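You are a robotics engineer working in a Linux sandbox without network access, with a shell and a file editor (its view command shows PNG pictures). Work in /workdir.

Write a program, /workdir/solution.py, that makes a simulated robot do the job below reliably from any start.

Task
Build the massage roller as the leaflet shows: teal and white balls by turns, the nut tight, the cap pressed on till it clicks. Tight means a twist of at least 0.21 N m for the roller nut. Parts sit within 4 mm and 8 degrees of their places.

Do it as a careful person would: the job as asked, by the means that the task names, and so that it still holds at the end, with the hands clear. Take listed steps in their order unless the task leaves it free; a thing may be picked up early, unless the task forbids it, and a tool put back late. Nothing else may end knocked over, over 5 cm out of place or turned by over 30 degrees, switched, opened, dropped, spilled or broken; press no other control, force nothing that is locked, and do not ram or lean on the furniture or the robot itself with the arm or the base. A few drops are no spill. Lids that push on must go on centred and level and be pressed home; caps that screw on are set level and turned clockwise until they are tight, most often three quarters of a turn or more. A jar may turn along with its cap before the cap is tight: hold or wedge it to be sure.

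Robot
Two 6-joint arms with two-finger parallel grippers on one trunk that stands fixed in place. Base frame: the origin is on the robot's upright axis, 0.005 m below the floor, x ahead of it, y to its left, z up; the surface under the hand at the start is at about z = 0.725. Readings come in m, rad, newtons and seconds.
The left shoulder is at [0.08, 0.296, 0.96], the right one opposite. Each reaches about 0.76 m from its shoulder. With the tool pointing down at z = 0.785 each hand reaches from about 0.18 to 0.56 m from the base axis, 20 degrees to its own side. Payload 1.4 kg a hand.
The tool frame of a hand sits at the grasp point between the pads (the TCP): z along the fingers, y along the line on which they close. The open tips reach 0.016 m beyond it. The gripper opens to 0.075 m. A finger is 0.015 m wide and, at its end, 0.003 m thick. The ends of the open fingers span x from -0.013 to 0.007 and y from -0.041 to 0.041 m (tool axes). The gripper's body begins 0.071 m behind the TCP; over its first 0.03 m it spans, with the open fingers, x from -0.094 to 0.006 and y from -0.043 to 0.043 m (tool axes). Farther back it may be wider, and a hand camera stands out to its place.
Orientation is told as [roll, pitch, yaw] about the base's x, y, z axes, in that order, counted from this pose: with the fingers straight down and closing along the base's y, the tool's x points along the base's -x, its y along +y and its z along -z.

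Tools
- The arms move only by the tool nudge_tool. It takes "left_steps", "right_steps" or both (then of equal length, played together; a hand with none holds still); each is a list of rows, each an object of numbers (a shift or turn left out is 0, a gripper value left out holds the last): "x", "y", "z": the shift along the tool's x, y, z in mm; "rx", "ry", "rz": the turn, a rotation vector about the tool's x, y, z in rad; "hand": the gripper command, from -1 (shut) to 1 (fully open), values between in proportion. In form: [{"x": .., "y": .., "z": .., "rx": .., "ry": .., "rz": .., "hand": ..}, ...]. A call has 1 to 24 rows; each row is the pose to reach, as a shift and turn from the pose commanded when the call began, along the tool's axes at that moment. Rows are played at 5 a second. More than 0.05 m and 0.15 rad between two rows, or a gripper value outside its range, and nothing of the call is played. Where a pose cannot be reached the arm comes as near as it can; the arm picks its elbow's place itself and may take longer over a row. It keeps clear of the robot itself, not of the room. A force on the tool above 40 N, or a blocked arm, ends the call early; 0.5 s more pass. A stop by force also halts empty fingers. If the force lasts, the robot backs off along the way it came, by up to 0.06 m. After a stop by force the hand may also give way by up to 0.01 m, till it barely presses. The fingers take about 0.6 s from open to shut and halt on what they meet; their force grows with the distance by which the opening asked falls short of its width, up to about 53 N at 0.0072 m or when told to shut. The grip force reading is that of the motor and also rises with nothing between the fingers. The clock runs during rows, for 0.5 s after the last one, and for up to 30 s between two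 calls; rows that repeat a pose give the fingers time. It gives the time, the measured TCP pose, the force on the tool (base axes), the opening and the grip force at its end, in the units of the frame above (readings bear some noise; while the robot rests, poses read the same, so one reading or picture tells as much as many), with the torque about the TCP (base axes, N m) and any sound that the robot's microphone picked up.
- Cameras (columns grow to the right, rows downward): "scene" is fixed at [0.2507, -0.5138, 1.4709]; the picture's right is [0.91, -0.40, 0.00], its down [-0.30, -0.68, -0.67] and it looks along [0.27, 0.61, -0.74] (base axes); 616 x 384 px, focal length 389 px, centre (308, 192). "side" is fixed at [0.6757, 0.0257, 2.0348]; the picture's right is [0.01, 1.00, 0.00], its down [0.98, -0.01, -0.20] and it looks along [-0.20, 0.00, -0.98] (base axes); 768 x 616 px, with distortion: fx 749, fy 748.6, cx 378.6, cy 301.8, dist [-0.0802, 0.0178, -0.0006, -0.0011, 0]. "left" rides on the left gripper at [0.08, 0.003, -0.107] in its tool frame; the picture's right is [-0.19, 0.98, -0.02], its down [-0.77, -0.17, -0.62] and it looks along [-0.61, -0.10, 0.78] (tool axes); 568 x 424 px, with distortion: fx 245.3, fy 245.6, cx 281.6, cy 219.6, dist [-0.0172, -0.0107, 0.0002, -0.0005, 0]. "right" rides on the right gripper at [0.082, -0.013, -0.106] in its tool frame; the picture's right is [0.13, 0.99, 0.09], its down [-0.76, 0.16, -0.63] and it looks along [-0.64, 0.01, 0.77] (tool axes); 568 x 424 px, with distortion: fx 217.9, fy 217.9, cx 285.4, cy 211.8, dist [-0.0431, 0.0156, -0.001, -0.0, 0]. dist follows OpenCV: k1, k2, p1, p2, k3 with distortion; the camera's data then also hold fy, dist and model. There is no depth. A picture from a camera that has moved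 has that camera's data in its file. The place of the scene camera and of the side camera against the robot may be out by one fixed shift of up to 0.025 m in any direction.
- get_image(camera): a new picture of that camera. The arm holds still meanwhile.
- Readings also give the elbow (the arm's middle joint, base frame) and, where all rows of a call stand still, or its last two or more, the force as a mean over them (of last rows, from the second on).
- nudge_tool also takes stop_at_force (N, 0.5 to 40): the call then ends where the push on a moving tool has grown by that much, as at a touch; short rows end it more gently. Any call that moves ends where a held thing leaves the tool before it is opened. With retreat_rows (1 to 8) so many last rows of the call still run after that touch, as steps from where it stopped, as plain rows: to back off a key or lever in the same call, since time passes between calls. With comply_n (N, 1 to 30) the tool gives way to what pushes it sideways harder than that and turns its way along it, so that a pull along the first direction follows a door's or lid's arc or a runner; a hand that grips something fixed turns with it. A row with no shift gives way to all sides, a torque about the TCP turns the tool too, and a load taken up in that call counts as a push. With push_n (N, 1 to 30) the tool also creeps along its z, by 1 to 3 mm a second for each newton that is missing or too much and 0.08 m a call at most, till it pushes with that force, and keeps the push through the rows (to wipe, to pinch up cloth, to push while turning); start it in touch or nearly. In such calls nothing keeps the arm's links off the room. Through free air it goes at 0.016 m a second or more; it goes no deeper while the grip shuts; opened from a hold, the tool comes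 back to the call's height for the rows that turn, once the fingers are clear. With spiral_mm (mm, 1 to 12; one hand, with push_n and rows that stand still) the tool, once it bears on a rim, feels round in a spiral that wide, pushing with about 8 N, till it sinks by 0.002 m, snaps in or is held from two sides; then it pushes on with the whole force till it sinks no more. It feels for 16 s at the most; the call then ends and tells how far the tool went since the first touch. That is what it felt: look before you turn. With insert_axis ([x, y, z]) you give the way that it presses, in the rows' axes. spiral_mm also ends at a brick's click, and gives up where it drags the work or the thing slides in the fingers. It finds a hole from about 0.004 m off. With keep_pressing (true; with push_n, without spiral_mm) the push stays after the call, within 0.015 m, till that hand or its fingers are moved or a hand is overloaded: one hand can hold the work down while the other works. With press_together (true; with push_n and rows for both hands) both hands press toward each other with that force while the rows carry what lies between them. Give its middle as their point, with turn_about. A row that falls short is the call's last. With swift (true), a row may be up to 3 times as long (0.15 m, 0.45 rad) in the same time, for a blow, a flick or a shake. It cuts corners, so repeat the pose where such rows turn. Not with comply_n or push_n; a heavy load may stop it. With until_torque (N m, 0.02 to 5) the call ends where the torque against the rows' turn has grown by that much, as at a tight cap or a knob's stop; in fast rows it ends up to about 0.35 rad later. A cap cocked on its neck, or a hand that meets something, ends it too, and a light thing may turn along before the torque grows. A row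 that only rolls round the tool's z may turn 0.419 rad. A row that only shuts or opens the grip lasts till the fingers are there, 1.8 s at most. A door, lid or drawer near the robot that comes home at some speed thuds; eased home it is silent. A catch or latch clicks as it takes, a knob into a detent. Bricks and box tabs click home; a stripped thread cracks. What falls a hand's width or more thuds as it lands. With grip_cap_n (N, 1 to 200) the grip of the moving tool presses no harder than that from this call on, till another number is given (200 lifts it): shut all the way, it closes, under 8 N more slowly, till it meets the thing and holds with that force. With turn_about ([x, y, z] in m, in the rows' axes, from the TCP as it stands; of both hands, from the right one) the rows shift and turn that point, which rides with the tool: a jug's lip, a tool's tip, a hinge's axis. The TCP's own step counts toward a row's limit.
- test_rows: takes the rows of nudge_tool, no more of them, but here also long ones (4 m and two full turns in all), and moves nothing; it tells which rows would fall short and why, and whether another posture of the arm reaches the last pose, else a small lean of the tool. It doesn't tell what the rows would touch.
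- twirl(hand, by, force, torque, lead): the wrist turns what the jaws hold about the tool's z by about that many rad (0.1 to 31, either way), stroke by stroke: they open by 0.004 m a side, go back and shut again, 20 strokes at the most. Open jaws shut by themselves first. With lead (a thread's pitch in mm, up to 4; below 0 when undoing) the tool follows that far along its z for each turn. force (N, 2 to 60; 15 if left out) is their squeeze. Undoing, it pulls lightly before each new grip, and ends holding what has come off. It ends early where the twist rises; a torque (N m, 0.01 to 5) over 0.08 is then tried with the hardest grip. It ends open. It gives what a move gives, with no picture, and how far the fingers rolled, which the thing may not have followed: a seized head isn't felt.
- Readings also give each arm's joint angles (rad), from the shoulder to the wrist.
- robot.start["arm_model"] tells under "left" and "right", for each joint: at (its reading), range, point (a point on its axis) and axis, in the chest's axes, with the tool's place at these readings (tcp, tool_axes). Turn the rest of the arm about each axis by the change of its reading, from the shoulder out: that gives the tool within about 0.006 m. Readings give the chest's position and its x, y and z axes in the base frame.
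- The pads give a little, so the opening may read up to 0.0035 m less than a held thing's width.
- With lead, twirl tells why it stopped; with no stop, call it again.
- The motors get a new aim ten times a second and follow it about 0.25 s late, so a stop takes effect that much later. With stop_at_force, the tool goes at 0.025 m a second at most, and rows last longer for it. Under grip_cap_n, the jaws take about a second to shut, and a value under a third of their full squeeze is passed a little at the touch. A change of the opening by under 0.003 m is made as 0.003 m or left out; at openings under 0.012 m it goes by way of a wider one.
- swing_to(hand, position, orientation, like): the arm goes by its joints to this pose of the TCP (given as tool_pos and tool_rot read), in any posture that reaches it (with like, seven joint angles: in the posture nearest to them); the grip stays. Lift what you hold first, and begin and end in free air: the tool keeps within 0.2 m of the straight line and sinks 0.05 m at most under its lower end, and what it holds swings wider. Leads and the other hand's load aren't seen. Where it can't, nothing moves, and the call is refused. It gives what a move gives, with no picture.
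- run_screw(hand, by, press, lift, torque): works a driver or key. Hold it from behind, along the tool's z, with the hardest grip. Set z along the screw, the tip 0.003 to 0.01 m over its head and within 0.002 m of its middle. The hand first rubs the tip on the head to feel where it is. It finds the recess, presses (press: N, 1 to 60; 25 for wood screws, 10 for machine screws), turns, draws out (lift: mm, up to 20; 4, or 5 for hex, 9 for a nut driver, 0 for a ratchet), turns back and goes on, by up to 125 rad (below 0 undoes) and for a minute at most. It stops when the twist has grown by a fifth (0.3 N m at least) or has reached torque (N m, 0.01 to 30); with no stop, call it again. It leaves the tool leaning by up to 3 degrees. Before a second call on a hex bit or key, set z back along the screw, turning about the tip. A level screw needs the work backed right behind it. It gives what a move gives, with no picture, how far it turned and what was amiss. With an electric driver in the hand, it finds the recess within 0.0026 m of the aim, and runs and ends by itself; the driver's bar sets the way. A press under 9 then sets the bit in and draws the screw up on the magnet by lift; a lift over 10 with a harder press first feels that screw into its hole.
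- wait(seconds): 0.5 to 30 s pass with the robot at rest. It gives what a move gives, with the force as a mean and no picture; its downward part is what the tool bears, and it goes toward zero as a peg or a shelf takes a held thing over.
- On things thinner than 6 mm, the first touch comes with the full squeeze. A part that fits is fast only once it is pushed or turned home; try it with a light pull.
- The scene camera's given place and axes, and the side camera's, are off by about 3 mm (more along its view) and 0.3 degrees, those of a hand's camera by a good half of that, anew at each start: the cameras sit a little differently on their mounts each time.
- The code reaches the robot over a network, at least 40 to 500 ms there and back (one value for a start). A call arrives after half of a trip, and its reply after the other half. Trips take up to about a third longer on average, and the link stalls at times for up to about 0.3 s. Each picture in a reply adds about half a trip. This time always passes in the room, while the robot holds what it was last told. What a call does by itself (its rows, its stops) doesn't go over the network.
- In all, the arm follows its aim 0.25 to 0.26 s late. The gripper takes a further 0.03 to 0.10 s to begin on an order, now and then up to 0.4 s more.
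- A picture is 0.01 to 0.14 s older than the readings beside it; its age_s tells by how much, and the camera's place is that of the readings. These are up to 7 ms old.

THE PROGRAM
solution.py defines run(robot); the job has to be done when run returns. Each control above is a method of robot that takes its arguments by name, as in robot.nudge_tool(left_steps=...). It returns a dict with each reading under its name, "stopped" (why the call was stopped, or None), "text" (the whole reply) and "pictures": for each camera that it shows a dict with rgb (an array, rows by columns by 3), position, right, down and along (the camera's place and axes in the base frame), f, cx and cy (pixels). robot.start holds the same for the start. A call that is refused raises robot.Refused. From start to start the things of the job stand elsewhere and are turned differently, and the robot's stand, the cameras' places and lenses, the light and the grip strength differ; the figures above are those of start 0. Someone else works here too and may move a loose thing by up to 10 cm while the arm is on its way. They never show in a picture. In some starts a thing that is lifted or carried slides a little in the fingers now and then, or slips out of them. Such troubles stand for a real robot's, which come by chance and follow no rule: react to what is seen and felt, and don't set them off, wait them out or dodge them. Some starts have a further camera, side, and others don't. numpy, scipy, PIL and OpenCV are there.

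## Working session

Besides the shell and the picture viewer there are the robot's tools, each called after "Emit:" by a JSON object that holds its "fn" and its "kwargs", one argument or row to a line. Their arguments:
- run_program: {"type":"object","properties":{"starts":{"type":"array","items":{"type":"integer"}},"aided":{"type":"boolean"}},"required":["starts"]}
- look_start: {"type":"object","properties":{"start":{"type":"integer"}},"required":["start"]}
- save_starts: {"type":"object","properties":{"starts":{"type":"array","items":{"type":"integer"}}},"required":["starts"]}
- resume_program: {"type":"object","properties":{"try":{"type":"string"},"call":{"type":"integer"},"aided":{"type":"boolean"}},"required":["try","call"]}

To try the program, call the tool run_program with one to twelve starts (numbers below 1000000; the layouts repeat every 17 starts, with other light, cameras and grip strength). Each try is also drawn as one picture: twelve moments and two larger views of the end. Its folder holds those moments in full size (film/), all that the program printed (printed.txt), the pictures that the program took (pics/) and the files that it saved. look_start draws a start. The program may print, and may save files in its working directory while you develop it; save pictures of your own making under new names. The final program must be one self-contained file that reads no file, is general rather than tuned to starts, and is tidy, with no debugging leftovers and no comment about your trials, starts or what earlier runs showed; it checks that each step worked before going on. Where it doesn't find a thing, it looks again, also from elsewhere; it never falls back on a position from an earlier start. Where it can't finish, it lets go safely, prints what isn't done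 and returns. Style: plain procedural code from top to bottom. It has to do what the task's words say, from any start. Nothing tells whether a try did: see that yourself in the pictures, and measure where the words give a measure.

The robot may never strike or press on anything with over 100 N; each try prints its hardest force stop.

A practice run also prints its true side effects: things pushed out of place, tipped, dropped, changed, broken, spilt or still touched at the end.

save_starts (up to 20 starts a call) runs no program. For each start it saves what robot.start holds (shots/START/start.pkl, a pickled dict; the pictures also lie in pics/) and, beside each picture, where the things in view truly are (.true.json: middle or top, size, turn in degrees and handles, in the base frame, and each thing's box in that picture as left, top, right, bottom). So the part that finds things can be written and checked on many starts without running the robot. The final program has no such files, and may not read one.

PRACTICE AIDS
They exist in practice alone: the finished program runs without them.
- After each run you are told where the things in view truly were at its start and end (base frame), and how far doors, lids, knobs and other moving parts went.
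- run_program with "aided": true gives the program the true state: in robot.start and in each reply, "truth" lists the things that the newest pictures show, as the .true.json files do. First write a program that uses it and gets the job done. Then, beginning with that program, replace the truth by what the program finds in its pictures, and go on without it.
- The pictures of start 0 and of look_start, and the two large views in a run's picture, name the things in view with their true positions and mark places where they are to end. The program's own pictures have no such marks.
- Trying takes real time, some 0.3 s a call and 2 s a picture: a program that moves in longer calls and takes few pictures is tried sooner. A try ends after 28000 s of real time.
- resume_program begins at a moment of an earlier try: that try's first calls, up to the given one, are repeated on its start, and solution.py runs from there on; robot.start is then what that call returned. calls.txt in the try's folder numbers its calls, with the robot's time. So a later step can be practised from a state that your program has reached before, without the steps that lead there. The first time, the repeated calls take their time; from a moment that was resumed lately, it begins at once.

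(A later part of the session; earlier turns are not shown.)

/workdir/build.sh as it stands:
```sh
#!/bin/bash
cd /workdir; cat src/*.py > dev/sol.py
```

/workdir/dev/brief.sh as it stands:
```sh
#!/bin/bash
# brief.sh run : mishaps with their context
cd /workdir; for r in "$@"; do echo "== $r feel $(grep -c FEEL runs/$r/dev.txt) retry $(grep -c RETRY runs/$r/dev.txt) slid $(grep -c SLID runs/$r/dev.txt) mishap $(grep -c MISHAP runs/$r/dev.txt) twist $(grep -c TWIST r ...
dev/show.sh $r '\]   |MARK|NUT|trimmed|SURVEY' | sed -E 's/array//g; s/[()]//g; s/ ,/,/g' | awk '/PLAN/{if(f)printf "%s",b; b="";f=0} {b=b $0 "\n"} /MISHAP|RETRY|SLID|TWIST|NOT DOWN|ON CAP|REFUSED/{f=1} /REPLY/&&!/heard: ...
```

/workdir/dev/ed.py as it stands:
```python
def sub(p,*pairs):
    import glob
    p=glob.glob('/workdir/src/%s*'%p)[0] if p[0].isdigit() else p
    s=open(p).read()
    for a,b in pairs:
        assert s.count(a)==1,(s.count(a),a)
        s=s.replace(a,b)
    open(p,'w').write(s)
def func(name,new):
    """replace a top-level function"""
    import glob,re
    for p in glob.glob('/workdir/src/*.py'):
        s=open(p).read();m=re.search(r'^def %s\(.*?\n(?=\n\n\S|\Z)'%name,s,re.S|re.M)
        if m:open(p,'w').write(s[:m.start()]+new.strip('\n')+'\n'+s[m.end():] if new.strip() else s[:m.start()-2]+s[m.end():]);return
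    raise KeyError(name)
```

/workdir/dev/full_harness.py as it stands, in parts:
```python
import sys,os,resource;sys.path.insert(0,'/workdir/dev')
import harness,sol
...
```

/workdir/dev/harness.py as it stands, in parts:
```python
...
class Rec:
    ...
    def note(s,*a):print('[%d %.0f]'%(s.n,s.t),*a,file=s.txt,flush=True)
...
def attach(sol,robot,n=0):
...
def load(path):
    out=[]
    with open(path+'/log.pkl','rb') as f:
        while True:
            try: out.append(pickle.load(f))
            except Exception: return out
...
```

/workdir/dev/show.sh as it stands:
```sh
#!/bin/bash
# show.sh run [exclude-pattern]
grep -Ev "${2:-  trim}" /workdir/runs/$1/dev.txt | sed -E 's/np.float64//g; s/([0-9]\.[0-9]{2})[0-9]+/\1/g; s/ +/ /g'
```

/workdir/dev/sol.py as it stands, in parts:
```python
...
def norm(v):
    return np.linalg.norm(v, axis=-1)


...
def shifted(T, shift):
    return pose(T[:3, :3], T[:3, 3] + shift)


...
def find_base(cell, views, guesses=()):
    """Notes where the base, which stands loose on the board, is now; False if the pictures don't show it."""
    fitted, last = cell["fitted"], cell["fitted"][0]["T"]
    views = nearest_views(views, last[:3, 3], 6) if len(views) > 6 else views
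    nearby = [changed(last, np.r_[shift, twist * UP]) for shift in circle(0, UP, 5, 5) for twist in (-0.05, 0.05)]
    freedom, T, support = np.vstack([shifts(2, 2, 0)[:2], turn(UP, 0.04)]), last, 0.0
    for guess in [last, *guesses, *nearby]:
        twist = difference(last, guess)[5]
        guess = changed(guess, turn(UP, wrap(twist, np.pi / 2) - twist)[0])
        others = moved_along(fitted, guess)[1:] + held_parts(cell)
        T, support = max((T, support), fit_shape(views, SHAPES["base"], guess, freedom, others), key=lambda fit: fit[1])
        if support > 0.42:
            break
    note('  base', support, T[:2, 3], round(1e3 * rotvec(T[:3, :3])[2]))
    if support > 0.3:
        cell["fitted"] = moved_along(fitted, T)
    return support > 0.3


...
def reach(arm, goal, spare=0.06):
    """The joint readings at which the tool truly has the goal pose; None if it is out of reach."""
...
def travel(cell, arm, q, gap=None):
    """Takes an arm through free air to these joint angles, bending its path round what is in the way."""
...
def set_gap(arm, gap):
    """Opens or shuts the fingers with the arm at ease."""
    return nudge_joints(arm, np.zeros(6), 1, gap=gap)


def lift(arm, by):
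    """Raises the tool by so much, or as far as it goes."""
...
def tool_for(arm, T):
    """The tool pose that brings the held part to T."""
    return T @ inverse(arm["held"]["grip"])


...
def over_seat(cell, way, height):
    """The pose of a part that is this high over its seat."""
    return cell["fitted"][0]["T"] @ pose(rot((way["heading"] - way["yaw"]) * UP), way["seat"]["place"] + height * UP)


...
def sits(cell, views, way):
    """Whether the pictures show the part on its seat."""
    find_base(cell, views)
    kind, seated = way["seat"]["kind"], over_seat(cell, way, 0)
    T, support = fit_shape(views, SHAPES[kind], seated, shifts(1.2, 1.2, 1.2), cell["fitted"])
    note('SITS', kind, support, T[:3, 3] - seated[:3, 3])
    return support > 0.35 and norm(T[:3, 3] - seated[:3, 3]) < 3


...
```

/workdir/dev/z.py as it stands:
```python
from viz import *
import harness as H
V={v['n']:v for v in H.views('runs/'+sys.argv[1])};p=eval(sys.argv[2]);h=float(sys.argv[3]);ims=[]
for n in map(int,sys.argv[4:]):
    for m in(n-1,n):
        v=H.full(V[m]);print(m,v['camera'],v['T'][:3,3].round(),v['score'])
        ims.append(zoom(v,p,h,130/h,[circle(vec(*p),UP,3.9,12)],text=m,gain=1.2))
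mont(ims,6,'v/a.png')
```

```bash
cd /workdir && grep -H "SITS cap" runs/025*/dev.txt | cut -c1-110; for r in 20 7 11 13 14 15 29; do echo -n "$r: "; grep NUT runs/025_start$r/dev.txt | tail -1 | cut -c1-50 | tr '\n' ' '; grep "  turn" runs/025_start$r/dev.txt | awk '{print $5}' | tail -9 | tr '\n' ' '; grep "  press" runs/025_start$r/dev.txt | tail -1 | cut -c1-60; done
```

```text
runs/025_start11/dev.txt:[1071 2017] SITS cap 0.7219953274238967 [ 0.39 -0.06 -0.42]
runs/025_start13/dev.txt:[1036 1963] SITS cap 0.6865607052242001 [-0.55  0.13 -0.17]
runs/025_start14/dev.txt:[1045 1752] SITS cap 0.718530654939017 [-0.84  0.16 -0.  ]
runs/025_start15/dev.txt:[1130 1996] SITS cap 0.7364534117608618 [-0.23 -2.68  0.54]
runs/025_start20/dev.txt:[980 1681] SITS cap 0.7474095873251024 [-0.7   0.11 -0.36]
runs/025_start29/dev.txt:[1137 1854] SITS cap 0.6956440122755221 [-0.48 -0.32  0.48]
runs/025_start7/dev.txt:[1063 1856] SITS cap 0.724335865675264 [-0.37  0.42 -0.22]
20: [943 1622] NUT [  0.06   0.09 149.38] 0.6996168503 0.08 0.09 0.11 0.1 0.11 0.1 0.14 0.48 0.59 [975 1675]   press 17 [ -4.09  -2.19 156.09] [-6.9, -3.2, 17
7: [1027 1798] NUT [ -0.67   0.51 149.11] 0.641150378 0.15 0.15 0.15 0.11 0.11 0.17 0.12 0.24 0.64 [1058 1851]   press 14 [ -2.86  -2.71 159.  ] [-3.8, -2.7, 1
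11: [1034 1950] NUT [ -0.16   0.09 148.9 ] 0.684246953 0.04 0.1 0.12 0.12 0.13 0.09 0.14 0.47 0.6 [1066 2010]   press 17 [ -3.32  -3.16 157.18] [-2.9, -2.0, 1
13: [995 1891] NUT [ -0.25  -0.02 149.05] 0.6635599084 0.07 0.1 0.09 0.08 0.09 0.11 0.07 0.12 0.53 [1031 1957]   press 17 [ -3.35  -3.06 155.28] [-4.3, -2.6, 1
14: [1007 1692] NUT [ -0.09  -0.06 149.31] 0.592786593 0.09 0.14 0.15 0.11 0.12 0.29 0.38 0.43 0.56 [1040 1747]   press 17 [ -5.58  -4.41 156.94] [-6.2, -4.8, 1
15: [1081 1918] NUT [ -1.06   0.18 149.58] 0.621288545 0.18 0.12 0.18 0.15 0.08 0.16 0.14 0.2 0.61 [1125 1990]   press 20 [ -5.74  -3.04 153.24] [-5.9, -4.1, 1
29: [1096 1786] NUT [ -0.36   0.26 149.42] 0.683963558 0.1 0.1 0.11 0.14 0.13 0.34 0.35 0.49 0.56 [1132 1848]   press 20 [ -6.71  -0.28 150.96] [-2.3, 1.1, 20
```

```bash
cd /workdir && tail -22 runs/025_start15/dev.txt | grep -v "trim\|sink" | cut -c1-120; python dev/z.py 025_start15 '(0,0,140)' 45 1130 >/dev/null; cp v/a.png v/b.png; python dev/z.py 025_start29 '(0,0,140)' 45 1137 > /dev/null; python -c "
import cv2,numpy as np
cv2.imwrite('v/a.png',np.hstack([cv2.imread('v/b.png')[:,:520],cv2.imread('v/a.png')[:,:520]]))"
```

```text
[1116 1978] FEEL [ -1.06   1.79 163.99]
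[1119 1982]   held 0.6270187517455915 [-0.01  0.2  -0.16  0.   -0.   -0.03] wide 0.014443289760788014 [ 0.  0. -0. -0.  
[1119 1982] entered [ 0.53 -0.11 -7.76]
[1120 1984]   press 5 [ -3.21  -1.61 159.16] [-8.0, -5.1, 4.3] 15.8
[1121 1985]   press 8 [ -3.48  -1.26 158.21] [-2.4, -2.3, 9.3] 15.8
[1122 1986]   press 11 [ -3.9   -2.33 156.99] [-7.0, -5.6, 11.0] 15.8
[1123 1988]   press 14 [ -4.11  -2.35 156.1 ] [3.6, 2.9, 17.3] 15.8
[1124 1989]   press 17 [ -4.95  -2.66 154.82] [-1.1, -0.3, 18.5] 15.8
[1125 1990] REPLY nudge_tool heard: snap
[1125 1990]   press 20 [ -5.74  -3.04 153.24] [-5.9, -4.1, 18.9] 15.8
[1130 1996]   base 0.3803124567487074 [-0.02  4.19] 8
[1130 1996] SITS cap 0.7364534117608618 [-0.23 -2.68  0.54]
```

View /workdir/v/a.png

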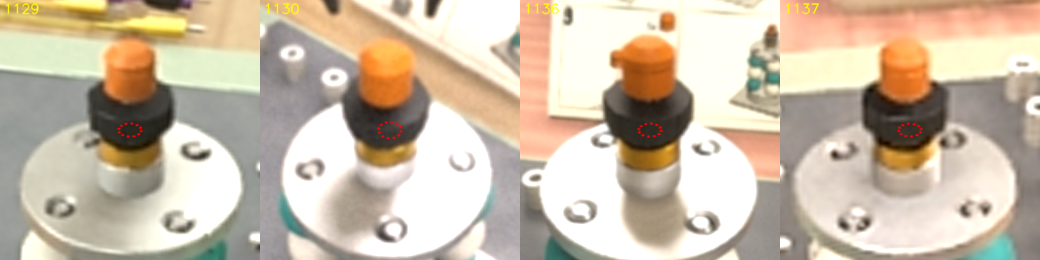

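```bash
cd /workdir && cat > dev/t72.py <<'E'
import re,sys,numpy as np,glob
np.set_printoptions(suppress=True,precision=2,linewidth=200)
for f in sorted(glob.glob('runs/%s*/dev.txt'%sys.argv[1])):
    B=np.array([re.sub(r'[][]|base',' ',l).split() for l in open(f) if '  base' in l],float)
    if len(B)<5:continue
    j=np.hypot(*np.diff(B[:,3:5],axis=0).T);print(f[5:-8],np.percentile(B[:,2],[0,10,50]),'jumps',[(int(B[k+1,0]),float(j[k].round(1))) for k in np.argsort(-j)[:4]],'last',B[-1,3:])
E
python dev/t72.py 025;grep "  base" runs/025_start15/dev.txt | tail -8 | cut -c1-70
```

```text
025_start11 [0.44 0.46 0.53] jumps [(173, 2.1), (193, 1.3), (52, 1.0), (680, 1.0)] last [ 0.25 -0.13  5.  ]
025_start13 [0.42 0.48 0.53] jumps [(145, 2.5), (162, 2.3), (518, 1.6), (109, 1.3)] last [ 0.74 -0.46 -9.  ]
025_start14 [0.43 0.47 0.51] jumps [(172, 1.5), (587, 1.0), (331, 0.9), (1026, 0.8)] last [  0.91  -0.53 -16.  ]
025_start15 [0.38 0.45 0.53] jumps [(1130, 3.6), (1081, 2.0), (608, 2.0), (626, 1.8)] last [-0.02  4.19  8.  ]
025_start20 [0.46 0.51 0.54] jumps [(177, 1.5), (105, 1.3), (624, 1.0), (195, 1.0)] last [ 1.24 -0.11 -4.  ]
025_start22 [0.1  0.16 0.59] jumps [(606, 730.0), (635, 567.4), (780, 550.4), (492, 402.0)] last [-205.38  194.94    2.  ]
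025_start23 [0.26 0.46 0.52] jumps [(93, 3.6), (125, 1.9), (56, 0.8), (53, 0.8)] last [-3.74  2.28 59.  ]
025_start29 [0.43 0.46 0.51] jumps [(890, 2.5), (1096, 2.1), (419, 2.0), (876, 1.7)] last [-0.98  0.59  4.  ]
025_start7 [0.41 0.47 0.53] jumps [(163, 1.3), (434, 1.2), (431, 1.1), (802, 0.8)] last [-0.   -0.02 -6.  ]
[1059 1881]   base 0.5939669059615402 [0.75 0.55] -35
[1072 1905]   base 0.6191797228552773 [0.92 0.86] -42
[1081 1918]   base 0.4808109763569265 [-1.08  0.42] -42
[1095 1950]   base 0.5851731656700766 [-0.12  0.45] 7
[1098 1953]   base 0.5678383637491942 [-0.1   0.27] 6
[1105 1962]   base 0.5678805892448879 [-0.1   0.65] 9
[1109 1966]   base 0.5563604162640733 [-0.03  0.64] 8
[1130 1996]   base 0.3803124567487074 [-0.02  4.19] 8
```

```bash
cd /workdir && cat > /tmp/e.py <<'E'
import sys;sys.path.insert(0,'/workdir/dev')
from ed import *
sub('35',('''        if support > 0.42:
            break''','''        if support > (0.35 if guess is last else 0.45):
            break'''))
sub('70',('''    return support > 0.35 and norm(T[:3, 3] - seated[:3, 3]) < 3''','''    return support > (0.35 if kind == "rod" else 0.43) and norm(T[:3, 3] - seated[:3, 3]) < 4'''))
E
python /tmp/e.py; ./build.sh; cat > solution.py <<'E'
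import sys,os,pickle;sys.path.insert(0,'/workdir/dev')
import harness,sol
from sol import *
def which(robot):
    for s in(100,102,109,113):
        st=pickle.load(open('/workdir/shots/%d/start.pkl'%s,'rb'))
        if all(np.allclose(st[k],robot.start[k],atol=.002) for k in('left_tool_pos','right_tool_pos')):return s
def run(robot):
    s=which(robot);R=harness.attach(sol,robot);real=sol.enter;seen=[]
    def enter(cell,way):
        arm,kind=way['arm'],way['seat']['kind'];seen.append(kind)
        if seen.count(kind)!=(3 if s==109 and 'ball' in kind or s!=100 and kind=='rod' else 1):return real(cell,way)
        sol.note('STRESS',s,kind)
        if s==100:
            if kind=='rod':seen.clear() if len(cell['failed'])<2 else 0
            return False
        if s==113:travel(cell,arm,reach(arm,tool_for(arm,shifted(over_seat(cell,way,0),(-85,40*arm['side'],120-way['seat']['place'][2]))),.01))
        set_gap(arm,arm['gap']+5);arm['held']=None;lift(arm,60);return False
    if s:sol.enter=enter
    sol.run(R)
E
cp -r src old/src_026
```

```text
(no output)
```

Emit:
{"fn": "run_program", "kwargs": {
  "starts": [25,110,22,103,100,102,109,113]
}}

```text
start 25: the program ran to its end; ended at 2309 s after 1256 calls; force stops 1, the hardest at 40 N; side effects: none; picture: runs/028_start25/film.png
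truly, at the start (base frame, m): steel rod middle [0.69, 0.026, 0.788], turned -93.0 degrees; steel rod middle [0.648, -0.012, 0.788], turned -147.0 degrees; steel rod middle [0.625, -0.021, 0.788], turned -78.0 degrees; steel rod middle [0.615, -0.046, 0.788], turned 61.0 degrees; massage ball middle [0.342, -0.135, 0.749], turned -39.0 degrees; massage ball middle [0.213, -0.207, 0.741], turned -98.0 degrees; massage ball middle [0.56, 0.093, 0.749], turned -158.0 degrees; massage ball middle [0.375, -0.082, 0.749], turned 95.0 degrees; massage ball middle [0.55, 0.197, 0.749], turned -108.0 degrees; massage ball middle [0.217, -0.105, 0.749], turned 7.0 degrees; massage ball middle [0.507, 0.039, 0.749], turned -153.0 degrees; massage ball middle [0.266, -0.042, 0.749], turned 57.0 degrees; massage ball middle [0.514, 0.122, 0.749], turned -135.0 degrees; massage ball middle [0.604, 0.134, 0.749], turned -47.0 degrees; massage ball middle [0.416, 0.083, 0.749], turned -41.0 degrees; massage ball middle [0.335, 0.012, 0.749], turned 75.0 degrees
truly, at the end (base frame, m): steel rod middle [0.475, -0.027, 0.8], turned -100.0 degrees; steel rod middle [0.445, -0.055, 0.8], turned -139.0 degrees; steel rod middle [0.503, -0.056, 0.8], turned -157.0 degrees; steel rod middle [0.473, -0.084, 0.8], turned 34.0 degrees; massage ball middle [0.502, -0.057, 0.804], turned -53.0 degrees; massage ball middle [0.503, -0.056, 0.831], turned 52.0 degrees; massage ball middle [0.475, -0.027, 0.777], turned 127.0 degrees; massage ball middle [0.503, -0.057, 0.777], turned 11.0 degrees; massage ball middle [0.445, -0.055, 0.831], turned -70.0 degrees; massage ball middle [0.473, -0.085, 0.831], turned 65.0 degrees; massage ball middle [0.473, -0.084, 0.804], turned -98.0 degrees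; massage ball middle [0.445, -0.055, 0.804], turned 121.0 degrees; massage ball middle [0.475, -0.027, 0.831], turned -126.0 degrees; massage ball middle [0.475, -0.027, 0.804], turned -133.0 degrees; massage ball middle [0.473, -0.084, 0.777], turned -10.0 degrees; massage ball middle [0.445, -0.055, 0.777], turned 20.0 degrees
The massage roller is built.

start 110: the program ran to its end; ended at 1254 s after 511 calls; force stops 0; side effects: none; picture: runs/028_start110/film.png
truly, at the start (base frame, m): steel rod middle [0.69, 0.026, 0.785], turned -93.0 degrees; steel rod middle [0.648, -0.012, 0.785], turned -147.0 degrees; steel rod middle [0.625, -0.02, 0.785], turned -78.0 degrees; steel rod middle [0.615, -0.046, 0.785], turned 61.0 degrees; massage ball middle [0.342, -0.135, 0.745], turned -39.0 degrees; massage ball middle [0.213, -0.207, 0.737], turned -98.0 degrees; massage ball middle [0.56, 0.093, 0.745], turned -158.0 degrees; massage ball middle [0.375, -0.082, 0.745], turned 95.0 degrees; massage ball middle [0.55, 0.197, 0.745], turned -108.0 degrees; massage ball middle [0.217, -0.105, 0.745], turned 7.0 degrees; massage ball middle [0.507, 0.04, 0.745], turned -153.0 degrees; massage ball middle [0.266, -0.042, 0.745], turned 57.0 degrees; massage ball middle [0.514, 0.122, 0.745], turned -135.0 degrees; massage ball middle [0.604, 0.134, 0.745], turned -47.0 degrees; massage ball middle [0.416, 0.083, 0.745], turned -41.0 degrees; massage ball middle [0.335, 0.012, 0.745], turned 75.0 degrees
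truly, at the end (base frame, m): steel rod middle [0.474, -0.027, 0.797], turned -94.0 degrees; steel rod middle [0.444, -0.055, 0.797], turned -137.0 degrees; steel rod middle [0.628, -0.072, 0.735], turned 5.0 degrees; steel rod middle [0.473, -0.085, 0.797], turned 26.0 degrees; massage ball middle [0.342, -0.135, 0.745], turned -39.0 degrees; massage ball middle [0.213, -0.207, 0.737], turned -98.0 degrees; massage ball middle [0.56, 0.093, 0.745], turned -158.0 degrees; massage ball middle [0.375, -0.082, 0.745], turned 95.0 degrees; massage ball middle [0.55, 0.197, 0.745], turned -108.0 degrees; massage ball middle [0.217, -0.105, 0.745], turned 7.0 degrees; massage ball middle [0.507, 0.04, 0.745], turned -153.0 degrees; massage ball middle [0.266, -0.042, 0.745], turned 57.0 degrees; massage ball middle [0.514, 0.122, 0.745], turned -135.0 degrees; massage ball middle [0.604, 0.134, 0.745], turned -47.0 degrees; massage ball middle [0.416, 0.083, 0.745], turned -41.0 degrees; massage ball middle [0.335, 0.012, 0.745], turned 75.0 degrees
Not done: the rods, layer 1 of the balls, layer 2 of the balls, layer 3 of the balls, the disc, the washer, the nut, the cap.

start 22: the program ran to its end; ended at 2390 s after 1074 calls; force stops 0; side effects: none; picture: runs/028_start22/film.png
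truly, at the start (base frame, m): steel rod middle [0.561, 0.125, 0.781], turned -85.0 degrees; steel rod middle [0.529, 0.107, 0.781], turned -25.0 degrees; steel rod middle [0.537, 0.055, 0.781], turned 143.0 degrees; steel rod middle [0.566, -0.006, 0.781], turned -125.0 degrees; massage ball middle [0.433, 0.216, 0.733], turned -171.0 degrees; massage ball middle [0.376, -0.392, 0.733], turned -33.0 degrees; massage ball middle [0.436, 0.03, 0.741], turned 48.0 degrees; massage ball middle [0.41, 0.104, 0.741], turned 154.0 degrees; massage ball middle [0.328, -0.236, 0.741], turned -34.0 degrees; massage ball middle [0.325, -0.053, 0.741], turned -10.0 degrees; massage ball middle [0.238, -0.219, 0.733], turned 86.0 degrees; massage ball middle [0.23, 0.185, 0.733], turned 2.0 degrees; massage ball middle [0.39, -0.215, 0.741], turned 62.0 degrees; massage ball middle [0.324, 0.063, 0.741], turned -8.0 degrees; massage ball middle [0.405, -0.262, 0.741], turned 133.0 degrees; massage ball middle [0.258, -0.14, 0.733], turned 172.0 degrees
truly, at the end (base frame, m): steel rod middle [0.479, -0.098, 0.793], turned -67.0 degrees; steel rod middle [0.478, -0.057, 0.793], turned -61.0 degrees; steel rod middle [0.437, -0.058, 0.793], turned 117.0 degrees; steel rod middle [0.438, -0.099, 0.793], turned -134.0 degrees; massage ball middle [0.437, -0.058, 0.823], turned 66.0 degrees; massage ball middle [0.438, -0.099, 0.823], turned 117.0 degrees; massage ball middle [0.479, -0.098, 0.769], turned 15.0 degrees; massage ball middle [0.478, -0.058, 0.769], turned 137.0 degrees; massage ball middle [0.479, -0.098, 0.796], turned -31.0 degrees; massage ball middle [0.437, -0.058, 0.769], turned -2.0 degrees; massage ball middle [0.478, -0.057, 0.823], turned 141.0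 degrees; massage ball middle [0.479, -0.098, 0.823], turned 118.0 degrees; massage ball middle [0.438, -0.099, 0.796], turned 17.0 degrees; massage ball middle [0.438, -0.099, 0.769], turned -17.0 degrees; massage ball middle [0.478, -0.058, 0.796], turned 115.0 degrees; massage ball middle [0.437, -0.058, 0.796], turned -136.0 degrees
The massage roller is built.

start 103: the program ran to its end; ended at 2366 s after 1346 calls; force stops 0; side effects: none; picture: runs/028_start103/film.png
truly, at the start (base frame, m): steel rod middle [0.606, 0.202, 0.789], turned -66.0 degrees; steel rod middle [0.6, 0.181, 0.789], turned -80.0 degrees; steel rod middle [0.592, 0.126, 0.789], turned 142.0 degrees; steel rod middle [0.58, 0.083, 0.789], turned 78.0 degrees; massage ball middle [0.49, 0.212, 0.749], turned -144.0 degrees; massage ball middle [0.434, 0.113, 0.749], turned -163.0 degrees; massage ball middle [0.398, 0.167, 0.749], turned -29.0 degrees; massage ball middle [0.453, -0.183, 0.749], turned -28.0 degrees; massage ball middle [0.371, 0.235, 0.749], turned -46.0 degrees; massage ball middle [0.421, -0.213, 0.749], turned -153.0 degrees; massage ball middle [0.29, -0.256, 0.741], turned 124.0 degrees; massage ball middle [0.385, -0.103, 0.749], turned 150.0 degrees; massage ball middle [0.459, -0.088, 0.749], turned 36.0 degrees; massage ball middle [0.272, -0.148, 0.741], turned 14.0 degrees; massage ball middle [0.369, 0.009, 0.749], turned -64.0 degrees; massage ball middle [0.443, 0.166, 0.749], turned -45.0 degrees
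truly, at the end (base frame, m): steel rod middle [0.521, 0.017, 0.801], turned -109.0 degrees; steel rod middle [0.519, -0.024, 0.801], turned -82.0 degrees; steel rod middle [0.48, 0.019, 0.801], turned 125.0 degrees; steel rod middle [0.478, -0.022, 0.801], turned 72.0 degrees; massage ball middle [0.48, 0.019, 0.777], turned -161.0 degrees; massage ball middle [0.478, -0.022, 0.777], turned -137.0 degrees; massage ball middle [0.48, 0.019, 0.831], turned -57.0 degrees; massage ball middle [0.478, -0.022, 0.831], turned -73.0 degrees; massage ball middle [0.521, 0.017, 0.831], turned -27.0 degrees; massage ball middle [0.519, -0.023, 0.831], turned -162.0 degrees; massage ball middle [0.48, 0.02, 0.804], turned 148.0 degrees; massage ball middle [0.478, -0.022, 0.804], turned 171.0 degrees; massage ball middle [0.521, 0.018, 0.804], turned 20.0 degrees; massage ball middle [0.521, 0.018, 0.777], turned -68.0 degrees; massage ball middle [0.519, -0.024, 0.777], turned -61.0 degrees; massage ball middle [0.519, -0.024, 0.804], turned -81.0 degrees
The massage roller is built.

start 100: the program ran to its end; ended at 3014 s after 1512 calls; force stops 0; side effects: none; picture: runs/028_start100/film.png
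truly, at the start (base frame, m): steel rod middle [0.603, 0.251, 0.787], turned -173.0 degrees; steel rod middle [0.604, 0.23, 0.787], turned 124.0 degrees; steel rod middle [0.581, 0.155, 0.787], turned -65.0 degrees; steel rod middle [0.597, 0.104, 0.787], turned -4.0 degrees; massage ball middle [0.432, 0.261, 0.748], turned 126.0 degrees; massage ball middle [0.48, -0.207, 0.748], turned 69.0 degrees; massage ball middle [0.387, -0.124, 0.748], turned -112.0 degrees; massage ball middle [0.494, -0.127, 0.748], turned 72.0 degrees; massage ball middle [0.415, 0.161, 0.748], turned 73.0 degrees; massage ball middle [0.446, 0.133, 0.748], turned -162.0 degrees; massage ball middle [0.322, -0.193, 0.74], turned 158.0 degrees; massage ball middle [0.347, 0.188, 0.748], turned -59.0 degrees; massage ball middle [0.447, -0.078, 0.748], turned 85.0 degrees; massage ball middle [0.377, -0.189, 0.748], turned -110.0 degrees; massage ball middle [0.349, 0.067, 0.748], turned -55.0 degrees; massage ball middle [0.478, 0.17, 0.748], turned 64.0 degrees
truly, at the end (base frame, m): steel rod middle [0.497, -0.001, 0.799], turned -80.0 degrees; steel rod middle [0.494, 0.039, 0.799], turned 76.0 degrees; steel rod middle [0.537, 0.001, 0.799], turned 37.0 degrees; steel rod middle [0.535, 0.042, 0.799], turned 51.0 degrees; massage ball middle [0.538, 0.0, 0.83], turned 25.0 degrees; massage ball middle [0.496, -0.001, 0.776], turned 73.0 degrees; massage ball middle [0.535, 0.042, 0.803], turned -63.0 degrees; massage ball middle [0.496, -0.002, 0.83], turned 28.0 degrees; massage ball middle [0.538, 0.001, 0.803], turned 53.0 degrees; massage ball middle [0.494, 0.039, 0.83], turned -179.0 degrees; massage ball middle [0.494, 0.039, 0.803], turned 177.0 degrees; massage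 ball middle [0.496, -0.001, 0.803], turned -52.0 degrees; massage ball middle [0.537, 0.001, 0.776], turned 77.0 degrees; massage ball middle [0.535, 0.042, 0.776], turned -158.0 degrees; massage ball middle [0.494, 0.04, 0.776], turned -97.0 degrees; massage ball middle [0.535, 0.042, 0.83], turned 90.0 degrees
Not done: the nut, the cap.

start 102: the program ran to its end; ended at 3185 s after 1529 calls; force stops 0; side effects: none; picture: runs/028_start102/film.png
truly, at the start (base frame, m): steel rod middle [0.627, 0.233, 0.78], turned -47.0 degrees; steel rod middle [0.616, 0.204, 0.78], turned 6.0 degrees; steel rod middle [0.618, 0.182, 0.78], turned -72.0 degrees; steel rod middle [0.625, 0.141, 0.78], turned 33.0 degrees; massage ball middle [0.53, 0.256, 0.74], turned -128.0 degrees; massage ball middle [0.395, -0.245, 0.732], turned -163.0 degrees; massage ball middle [0.465, 0.189, 0.74], turned 178.0 degrees; massage ball middle [0.466, 0.128, 0.74], turned 57.0 degrees; massage ball middle [0.439, -0.034, 0.74], turned -116.0 degrees; massage ball middle [0.427, -0.136, 0.74], turned -137.0 degrees; massage ball middle [0.317, -0.237, 0.732], turned -96.0 degrees; massage ball middle [0.346, -0.159, 0.74], turned 92.0 degrees; massage ball middle [0.413, 0.2, 0.74], turned 36.0 degrees; massage ball middle [0.42, 0.291, 0.74], turned -131.0 degrees; massage ball middle [0.37, 0.175, 0.74], turned -58.0 degrees; massage ball middle [0.294, -0.071, 0.732], turned 49.0 degrees
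truly, at the end (base frame, m): steel rod middle [0.499, 0.062, 0.792], turned -75.0 degrees; steel rod middle [0.537, 0.018, 0.792], turned 8.0 degrees; steel rod middle [0.54, 0.059, 0.792], turned -162.0 degrees; steel rod middle [0.496, 0.021, 0.792], turned 9.0 degrees; massage ball middle [0.537, 0.018, 0.822], turned -130.0 degrees; massage ball middle [0.54, 0.06, 0.822], turned -130.0 degrees; massage ball middle [0.499, 0.062, 0.822], turned 68.0 degrees; massage ball middle [0.496, 0.022, 0.822], turned 65.0 degrees; massage ball middle [0.496, 0.021, 0.768], turned -158.0 degrees; massage ball middle [0.496, 0.022, 0.795], turned -100.0 degrees; massage ball middle [0.499, 0.063, 0.795], turned -35.0 degrees; massage ball middle [0.499, 0.062, 0.768], turned 89.0 degrees; massage ball middle [0.54, 0.06, 0.795], turned 24.0 degrees; massage ball middle [0.537, 0.019, 0.795], turned -103.0 degrees; massage ball middle [0.537, 0.018, 0.768], turned -120.0 degrees; massage ball middle [0.54, 0.06, 0.768], turned 153.0 degrees
Not done: the nut, the cap.

start 109: the program ran to its end; ended at 1387 s after 511 calls; force stops 0; side effects: none; picture: runs/028_start109/film.png
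truly, at the start (base frame, m): steel rod middle [0.62, 0.227, 0.785], turned -119.0 degrees; steel rod middle [0.623, 0.172, 0.785], turned 143.0 degrees; steel rod middle [0.616, 0.103, 0.785], turned -6.0 degrees; steel rod middle [0.6, 0.057, 0.785], turned -132.0 degrees; massage ball middle [0.47, 0.222, 0.745], turned -1.0 degrees; massage ball middle [0.429, -0.21, 0.745], turned -100.0 degrees; massage ball middle [0.506, 0.181, 0.745], turned 73.0 degrees; massage ball middle [0.436, -0.167, 0.745], turned -91.0 degrees; massage ball middle [0.413, 0.152, 0.745], turned 155.0 degrees; massage ball middle [0.471, 0.126, 0.745], turned 141.0 degrees; massage ball middle [0.326, -0.218, 0.745], turned 60.0 degrees; massage ball middle [0.375, 0.22, 0.745], turned 83.0 degrees; massage ball middle [0.403, -0.074, 0.745], turned -103.0 degrees; massage ball middle [0.383, -0.144, 0.745], turned 119.0 degrees; massage ball middle [0.351, 0.121, 0.745], turned 145.0 degrees; massage ball middle [0.323, -0.125, 0.745], turned -43.0 degrees
truly, at the end (base frame, m): steel rod middle [0.48, 0.015, 0.797], turned -152.0 degrees; steel rod middle [0.476, -0.025, 0.797], turned 128.0 degrees; steel rod middle [0.517, -0.029, 0.797], turned 30.0 degrees; steel rod middle [0.673, 0.052, 0.733], turned -69.0 degrees; massage ball middle [0.47, 0.222, 0.745], turned -1.0 degrees; massage ball middle [0.429, -0.21, 0.745], turned -100.0 degrees; massage ball middle [0.506, 0.181, 0.745], turned 73.0 degrees; massage ball middle [0.436, -0.167, 0.745], turned -91.0 degrees; massage ball middle [0.413, 0.152, 0.745], turned 155.0 degrees; massage ball middle [0.471, 0.126, 0.745], turned 141.0 degrees; massage ball middle [0.326, -0.218, 0.745], turned 60.0 degrees;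 massage ball middle [0.375, 0.22, 0.745], turned 83.0 degrees; massage ball middle [0.403, -0.074, 0.745], turned -103.0 degrees; massage ball middle [0.383, -0.144, 0.745], turned 119.0 degrees; massage ball middle [0.351, 0.121, 0.745], turned 145.0 degrees; massage ball middle [0.323, -0.125, 0.745], turned -43.0 degrees
Not done: the rods, layer 1 of the balls, layer 2 of the balls, layer 3 of the balls, the disc, the washer, the nut, the cap.

start 113: the program ran to its end; ended at 2854 s after 1177 calls; force stops 0; side effects: roller ball12 on the floor; picture: runs/028_start113/film.png
truly, at the start (base frame, m): steel rod middle [0.579, 0.201, 0.786], turned -60.0 degrees; steel rod middle [0.598, 0.115, 0.786], turned 19.0 degrees; steel rod middle [0.584, 0.093, 0.786], turned -110.0 degrees; steel rod middle [0.589, 0.032, 0.786], turned 41.0 degrees; massage ball middle [0.546, 0.273, 0.738], turned 73.0 degrees; massage ball middle [0.438, -0.28, 0.746], turned -150.0 degrees; massage ball middle [0.458, 0.148, 0.746], turned 129.0 degrees; massage ball middle [0.435, -0.189, 0.746], turned -79.0 degrees; massage ball middle [0.428, -0.131, 0.746], turned 38.0 degrees; massage ball middle [0.472, 0.063, 0.746], turned 161.0 degrees; massage ball middle [0.363, -0.327, 0.738], turned -4.0 degrees; massage ball middle [0.36, 0.195, 0.746], turned 36.0 degrees; massage ball middle [0.34, 0.152, 0.746], turned -58.0 degrees; massage ball middle [0.37, -0.215, 0.746], turned -175.0 degrees; massage ball middle [0.376, 0.037, 0.746], turned -144.0 degrees; massage ball middle [0.353, -0.147, 0.746], turned -68.0 degrees
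truly, at the end (base frame, m): steel rod middle [0.474, -0.018, 0.798], turned -86.0 degrees; steel rod middle [0.515, -0.019, 0.798], turned -9.0 degrees; steel rod middle [0.514, -0.059, 0.798], turned 168.0 degrees; steel rod middle [0.473, -0.059, 0.798], turned 33.0 degrees; massage ball middle [0.514, -0.06, 0.828], turned -68.0 degrees; massage ball middle [0.472, -0.059, 0.828], turned -16.0 degrees; massage ball middle [0.474, -0.018, 0.774], turned 113.0 degrees; massage ball middle [0.473, -0.059, 0.774], turned 32.0 degrees; massage ball middle [0.513, -0.059, 0.801], turned 25.0 degrees; massage ball middle [0.473, -0.018, 0.828], turned -13.0 degrees; massage ball middle [0.515, -0.019, 0.801], turned 45.0 degrees; massage ball middle [0.514, -0.059, 0.774], turned -7.0 degrees; massage ball middle [0.474, -0.018, 0.801], turned -138.0 degrees; massage ball middle [0.473, -0.059, 0.801], turned -158.0 degrees; massage ball middle [0.515, -0.019, 0.774], turned -14.0 degrees; end plate middle [0.597, -0.24, 0.743], turned -106.0 degrees
Not done: layer 3 of the balls, the disc, the washer, the nut, the cap.
```

```bash
cd /workdir && ls runs | tail -12 && wc -l src/*.py && dev/brief.sh runs/028_start110 | head -80
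```

```text
025_start23
025_start25
025_start29
025_start7
028_start100
028_start102
028_start103
028_start109
028_start110
028_start113
028_start22
028_start25
   68 src/00_head.py
   81 src/10_geom.py
   88 src/20_kin.py
  198 src/30_pictures.py
  143 src/33_shapes.py
  262 src/35_find.py
   94 src/40_arms.py
   72 src/45_look.py
   70 src/47_space.py
  212 src/50_motion.py
   62 src/60_survey.py
  187 src/65_plan.py
  407 src/70_skills.py
 1944 total
== runs/028_start110 feel  retry  slid  mishap  twist  oncap  grep: runs/runs/028_start110/dev.txt: No such file or directory
grep: runs/runs/028_start110/dev.txt: No such file or directory
grep: runs/runs/028_start110/dev.txt: No such file or directory
grep: runs/runs/028_start110/dev.txt: No such file or directory
grep: runs/runs/028_start110/dev.txt: No such file or directory
grep: runs/runs/028_start110/dev.txt: No such file or directory
grep: runs/runs/028_start110/dev.txt: No such file or directory
grep: /workdir/runs/runs/028_start110/dev.txt: No such file or directory
```

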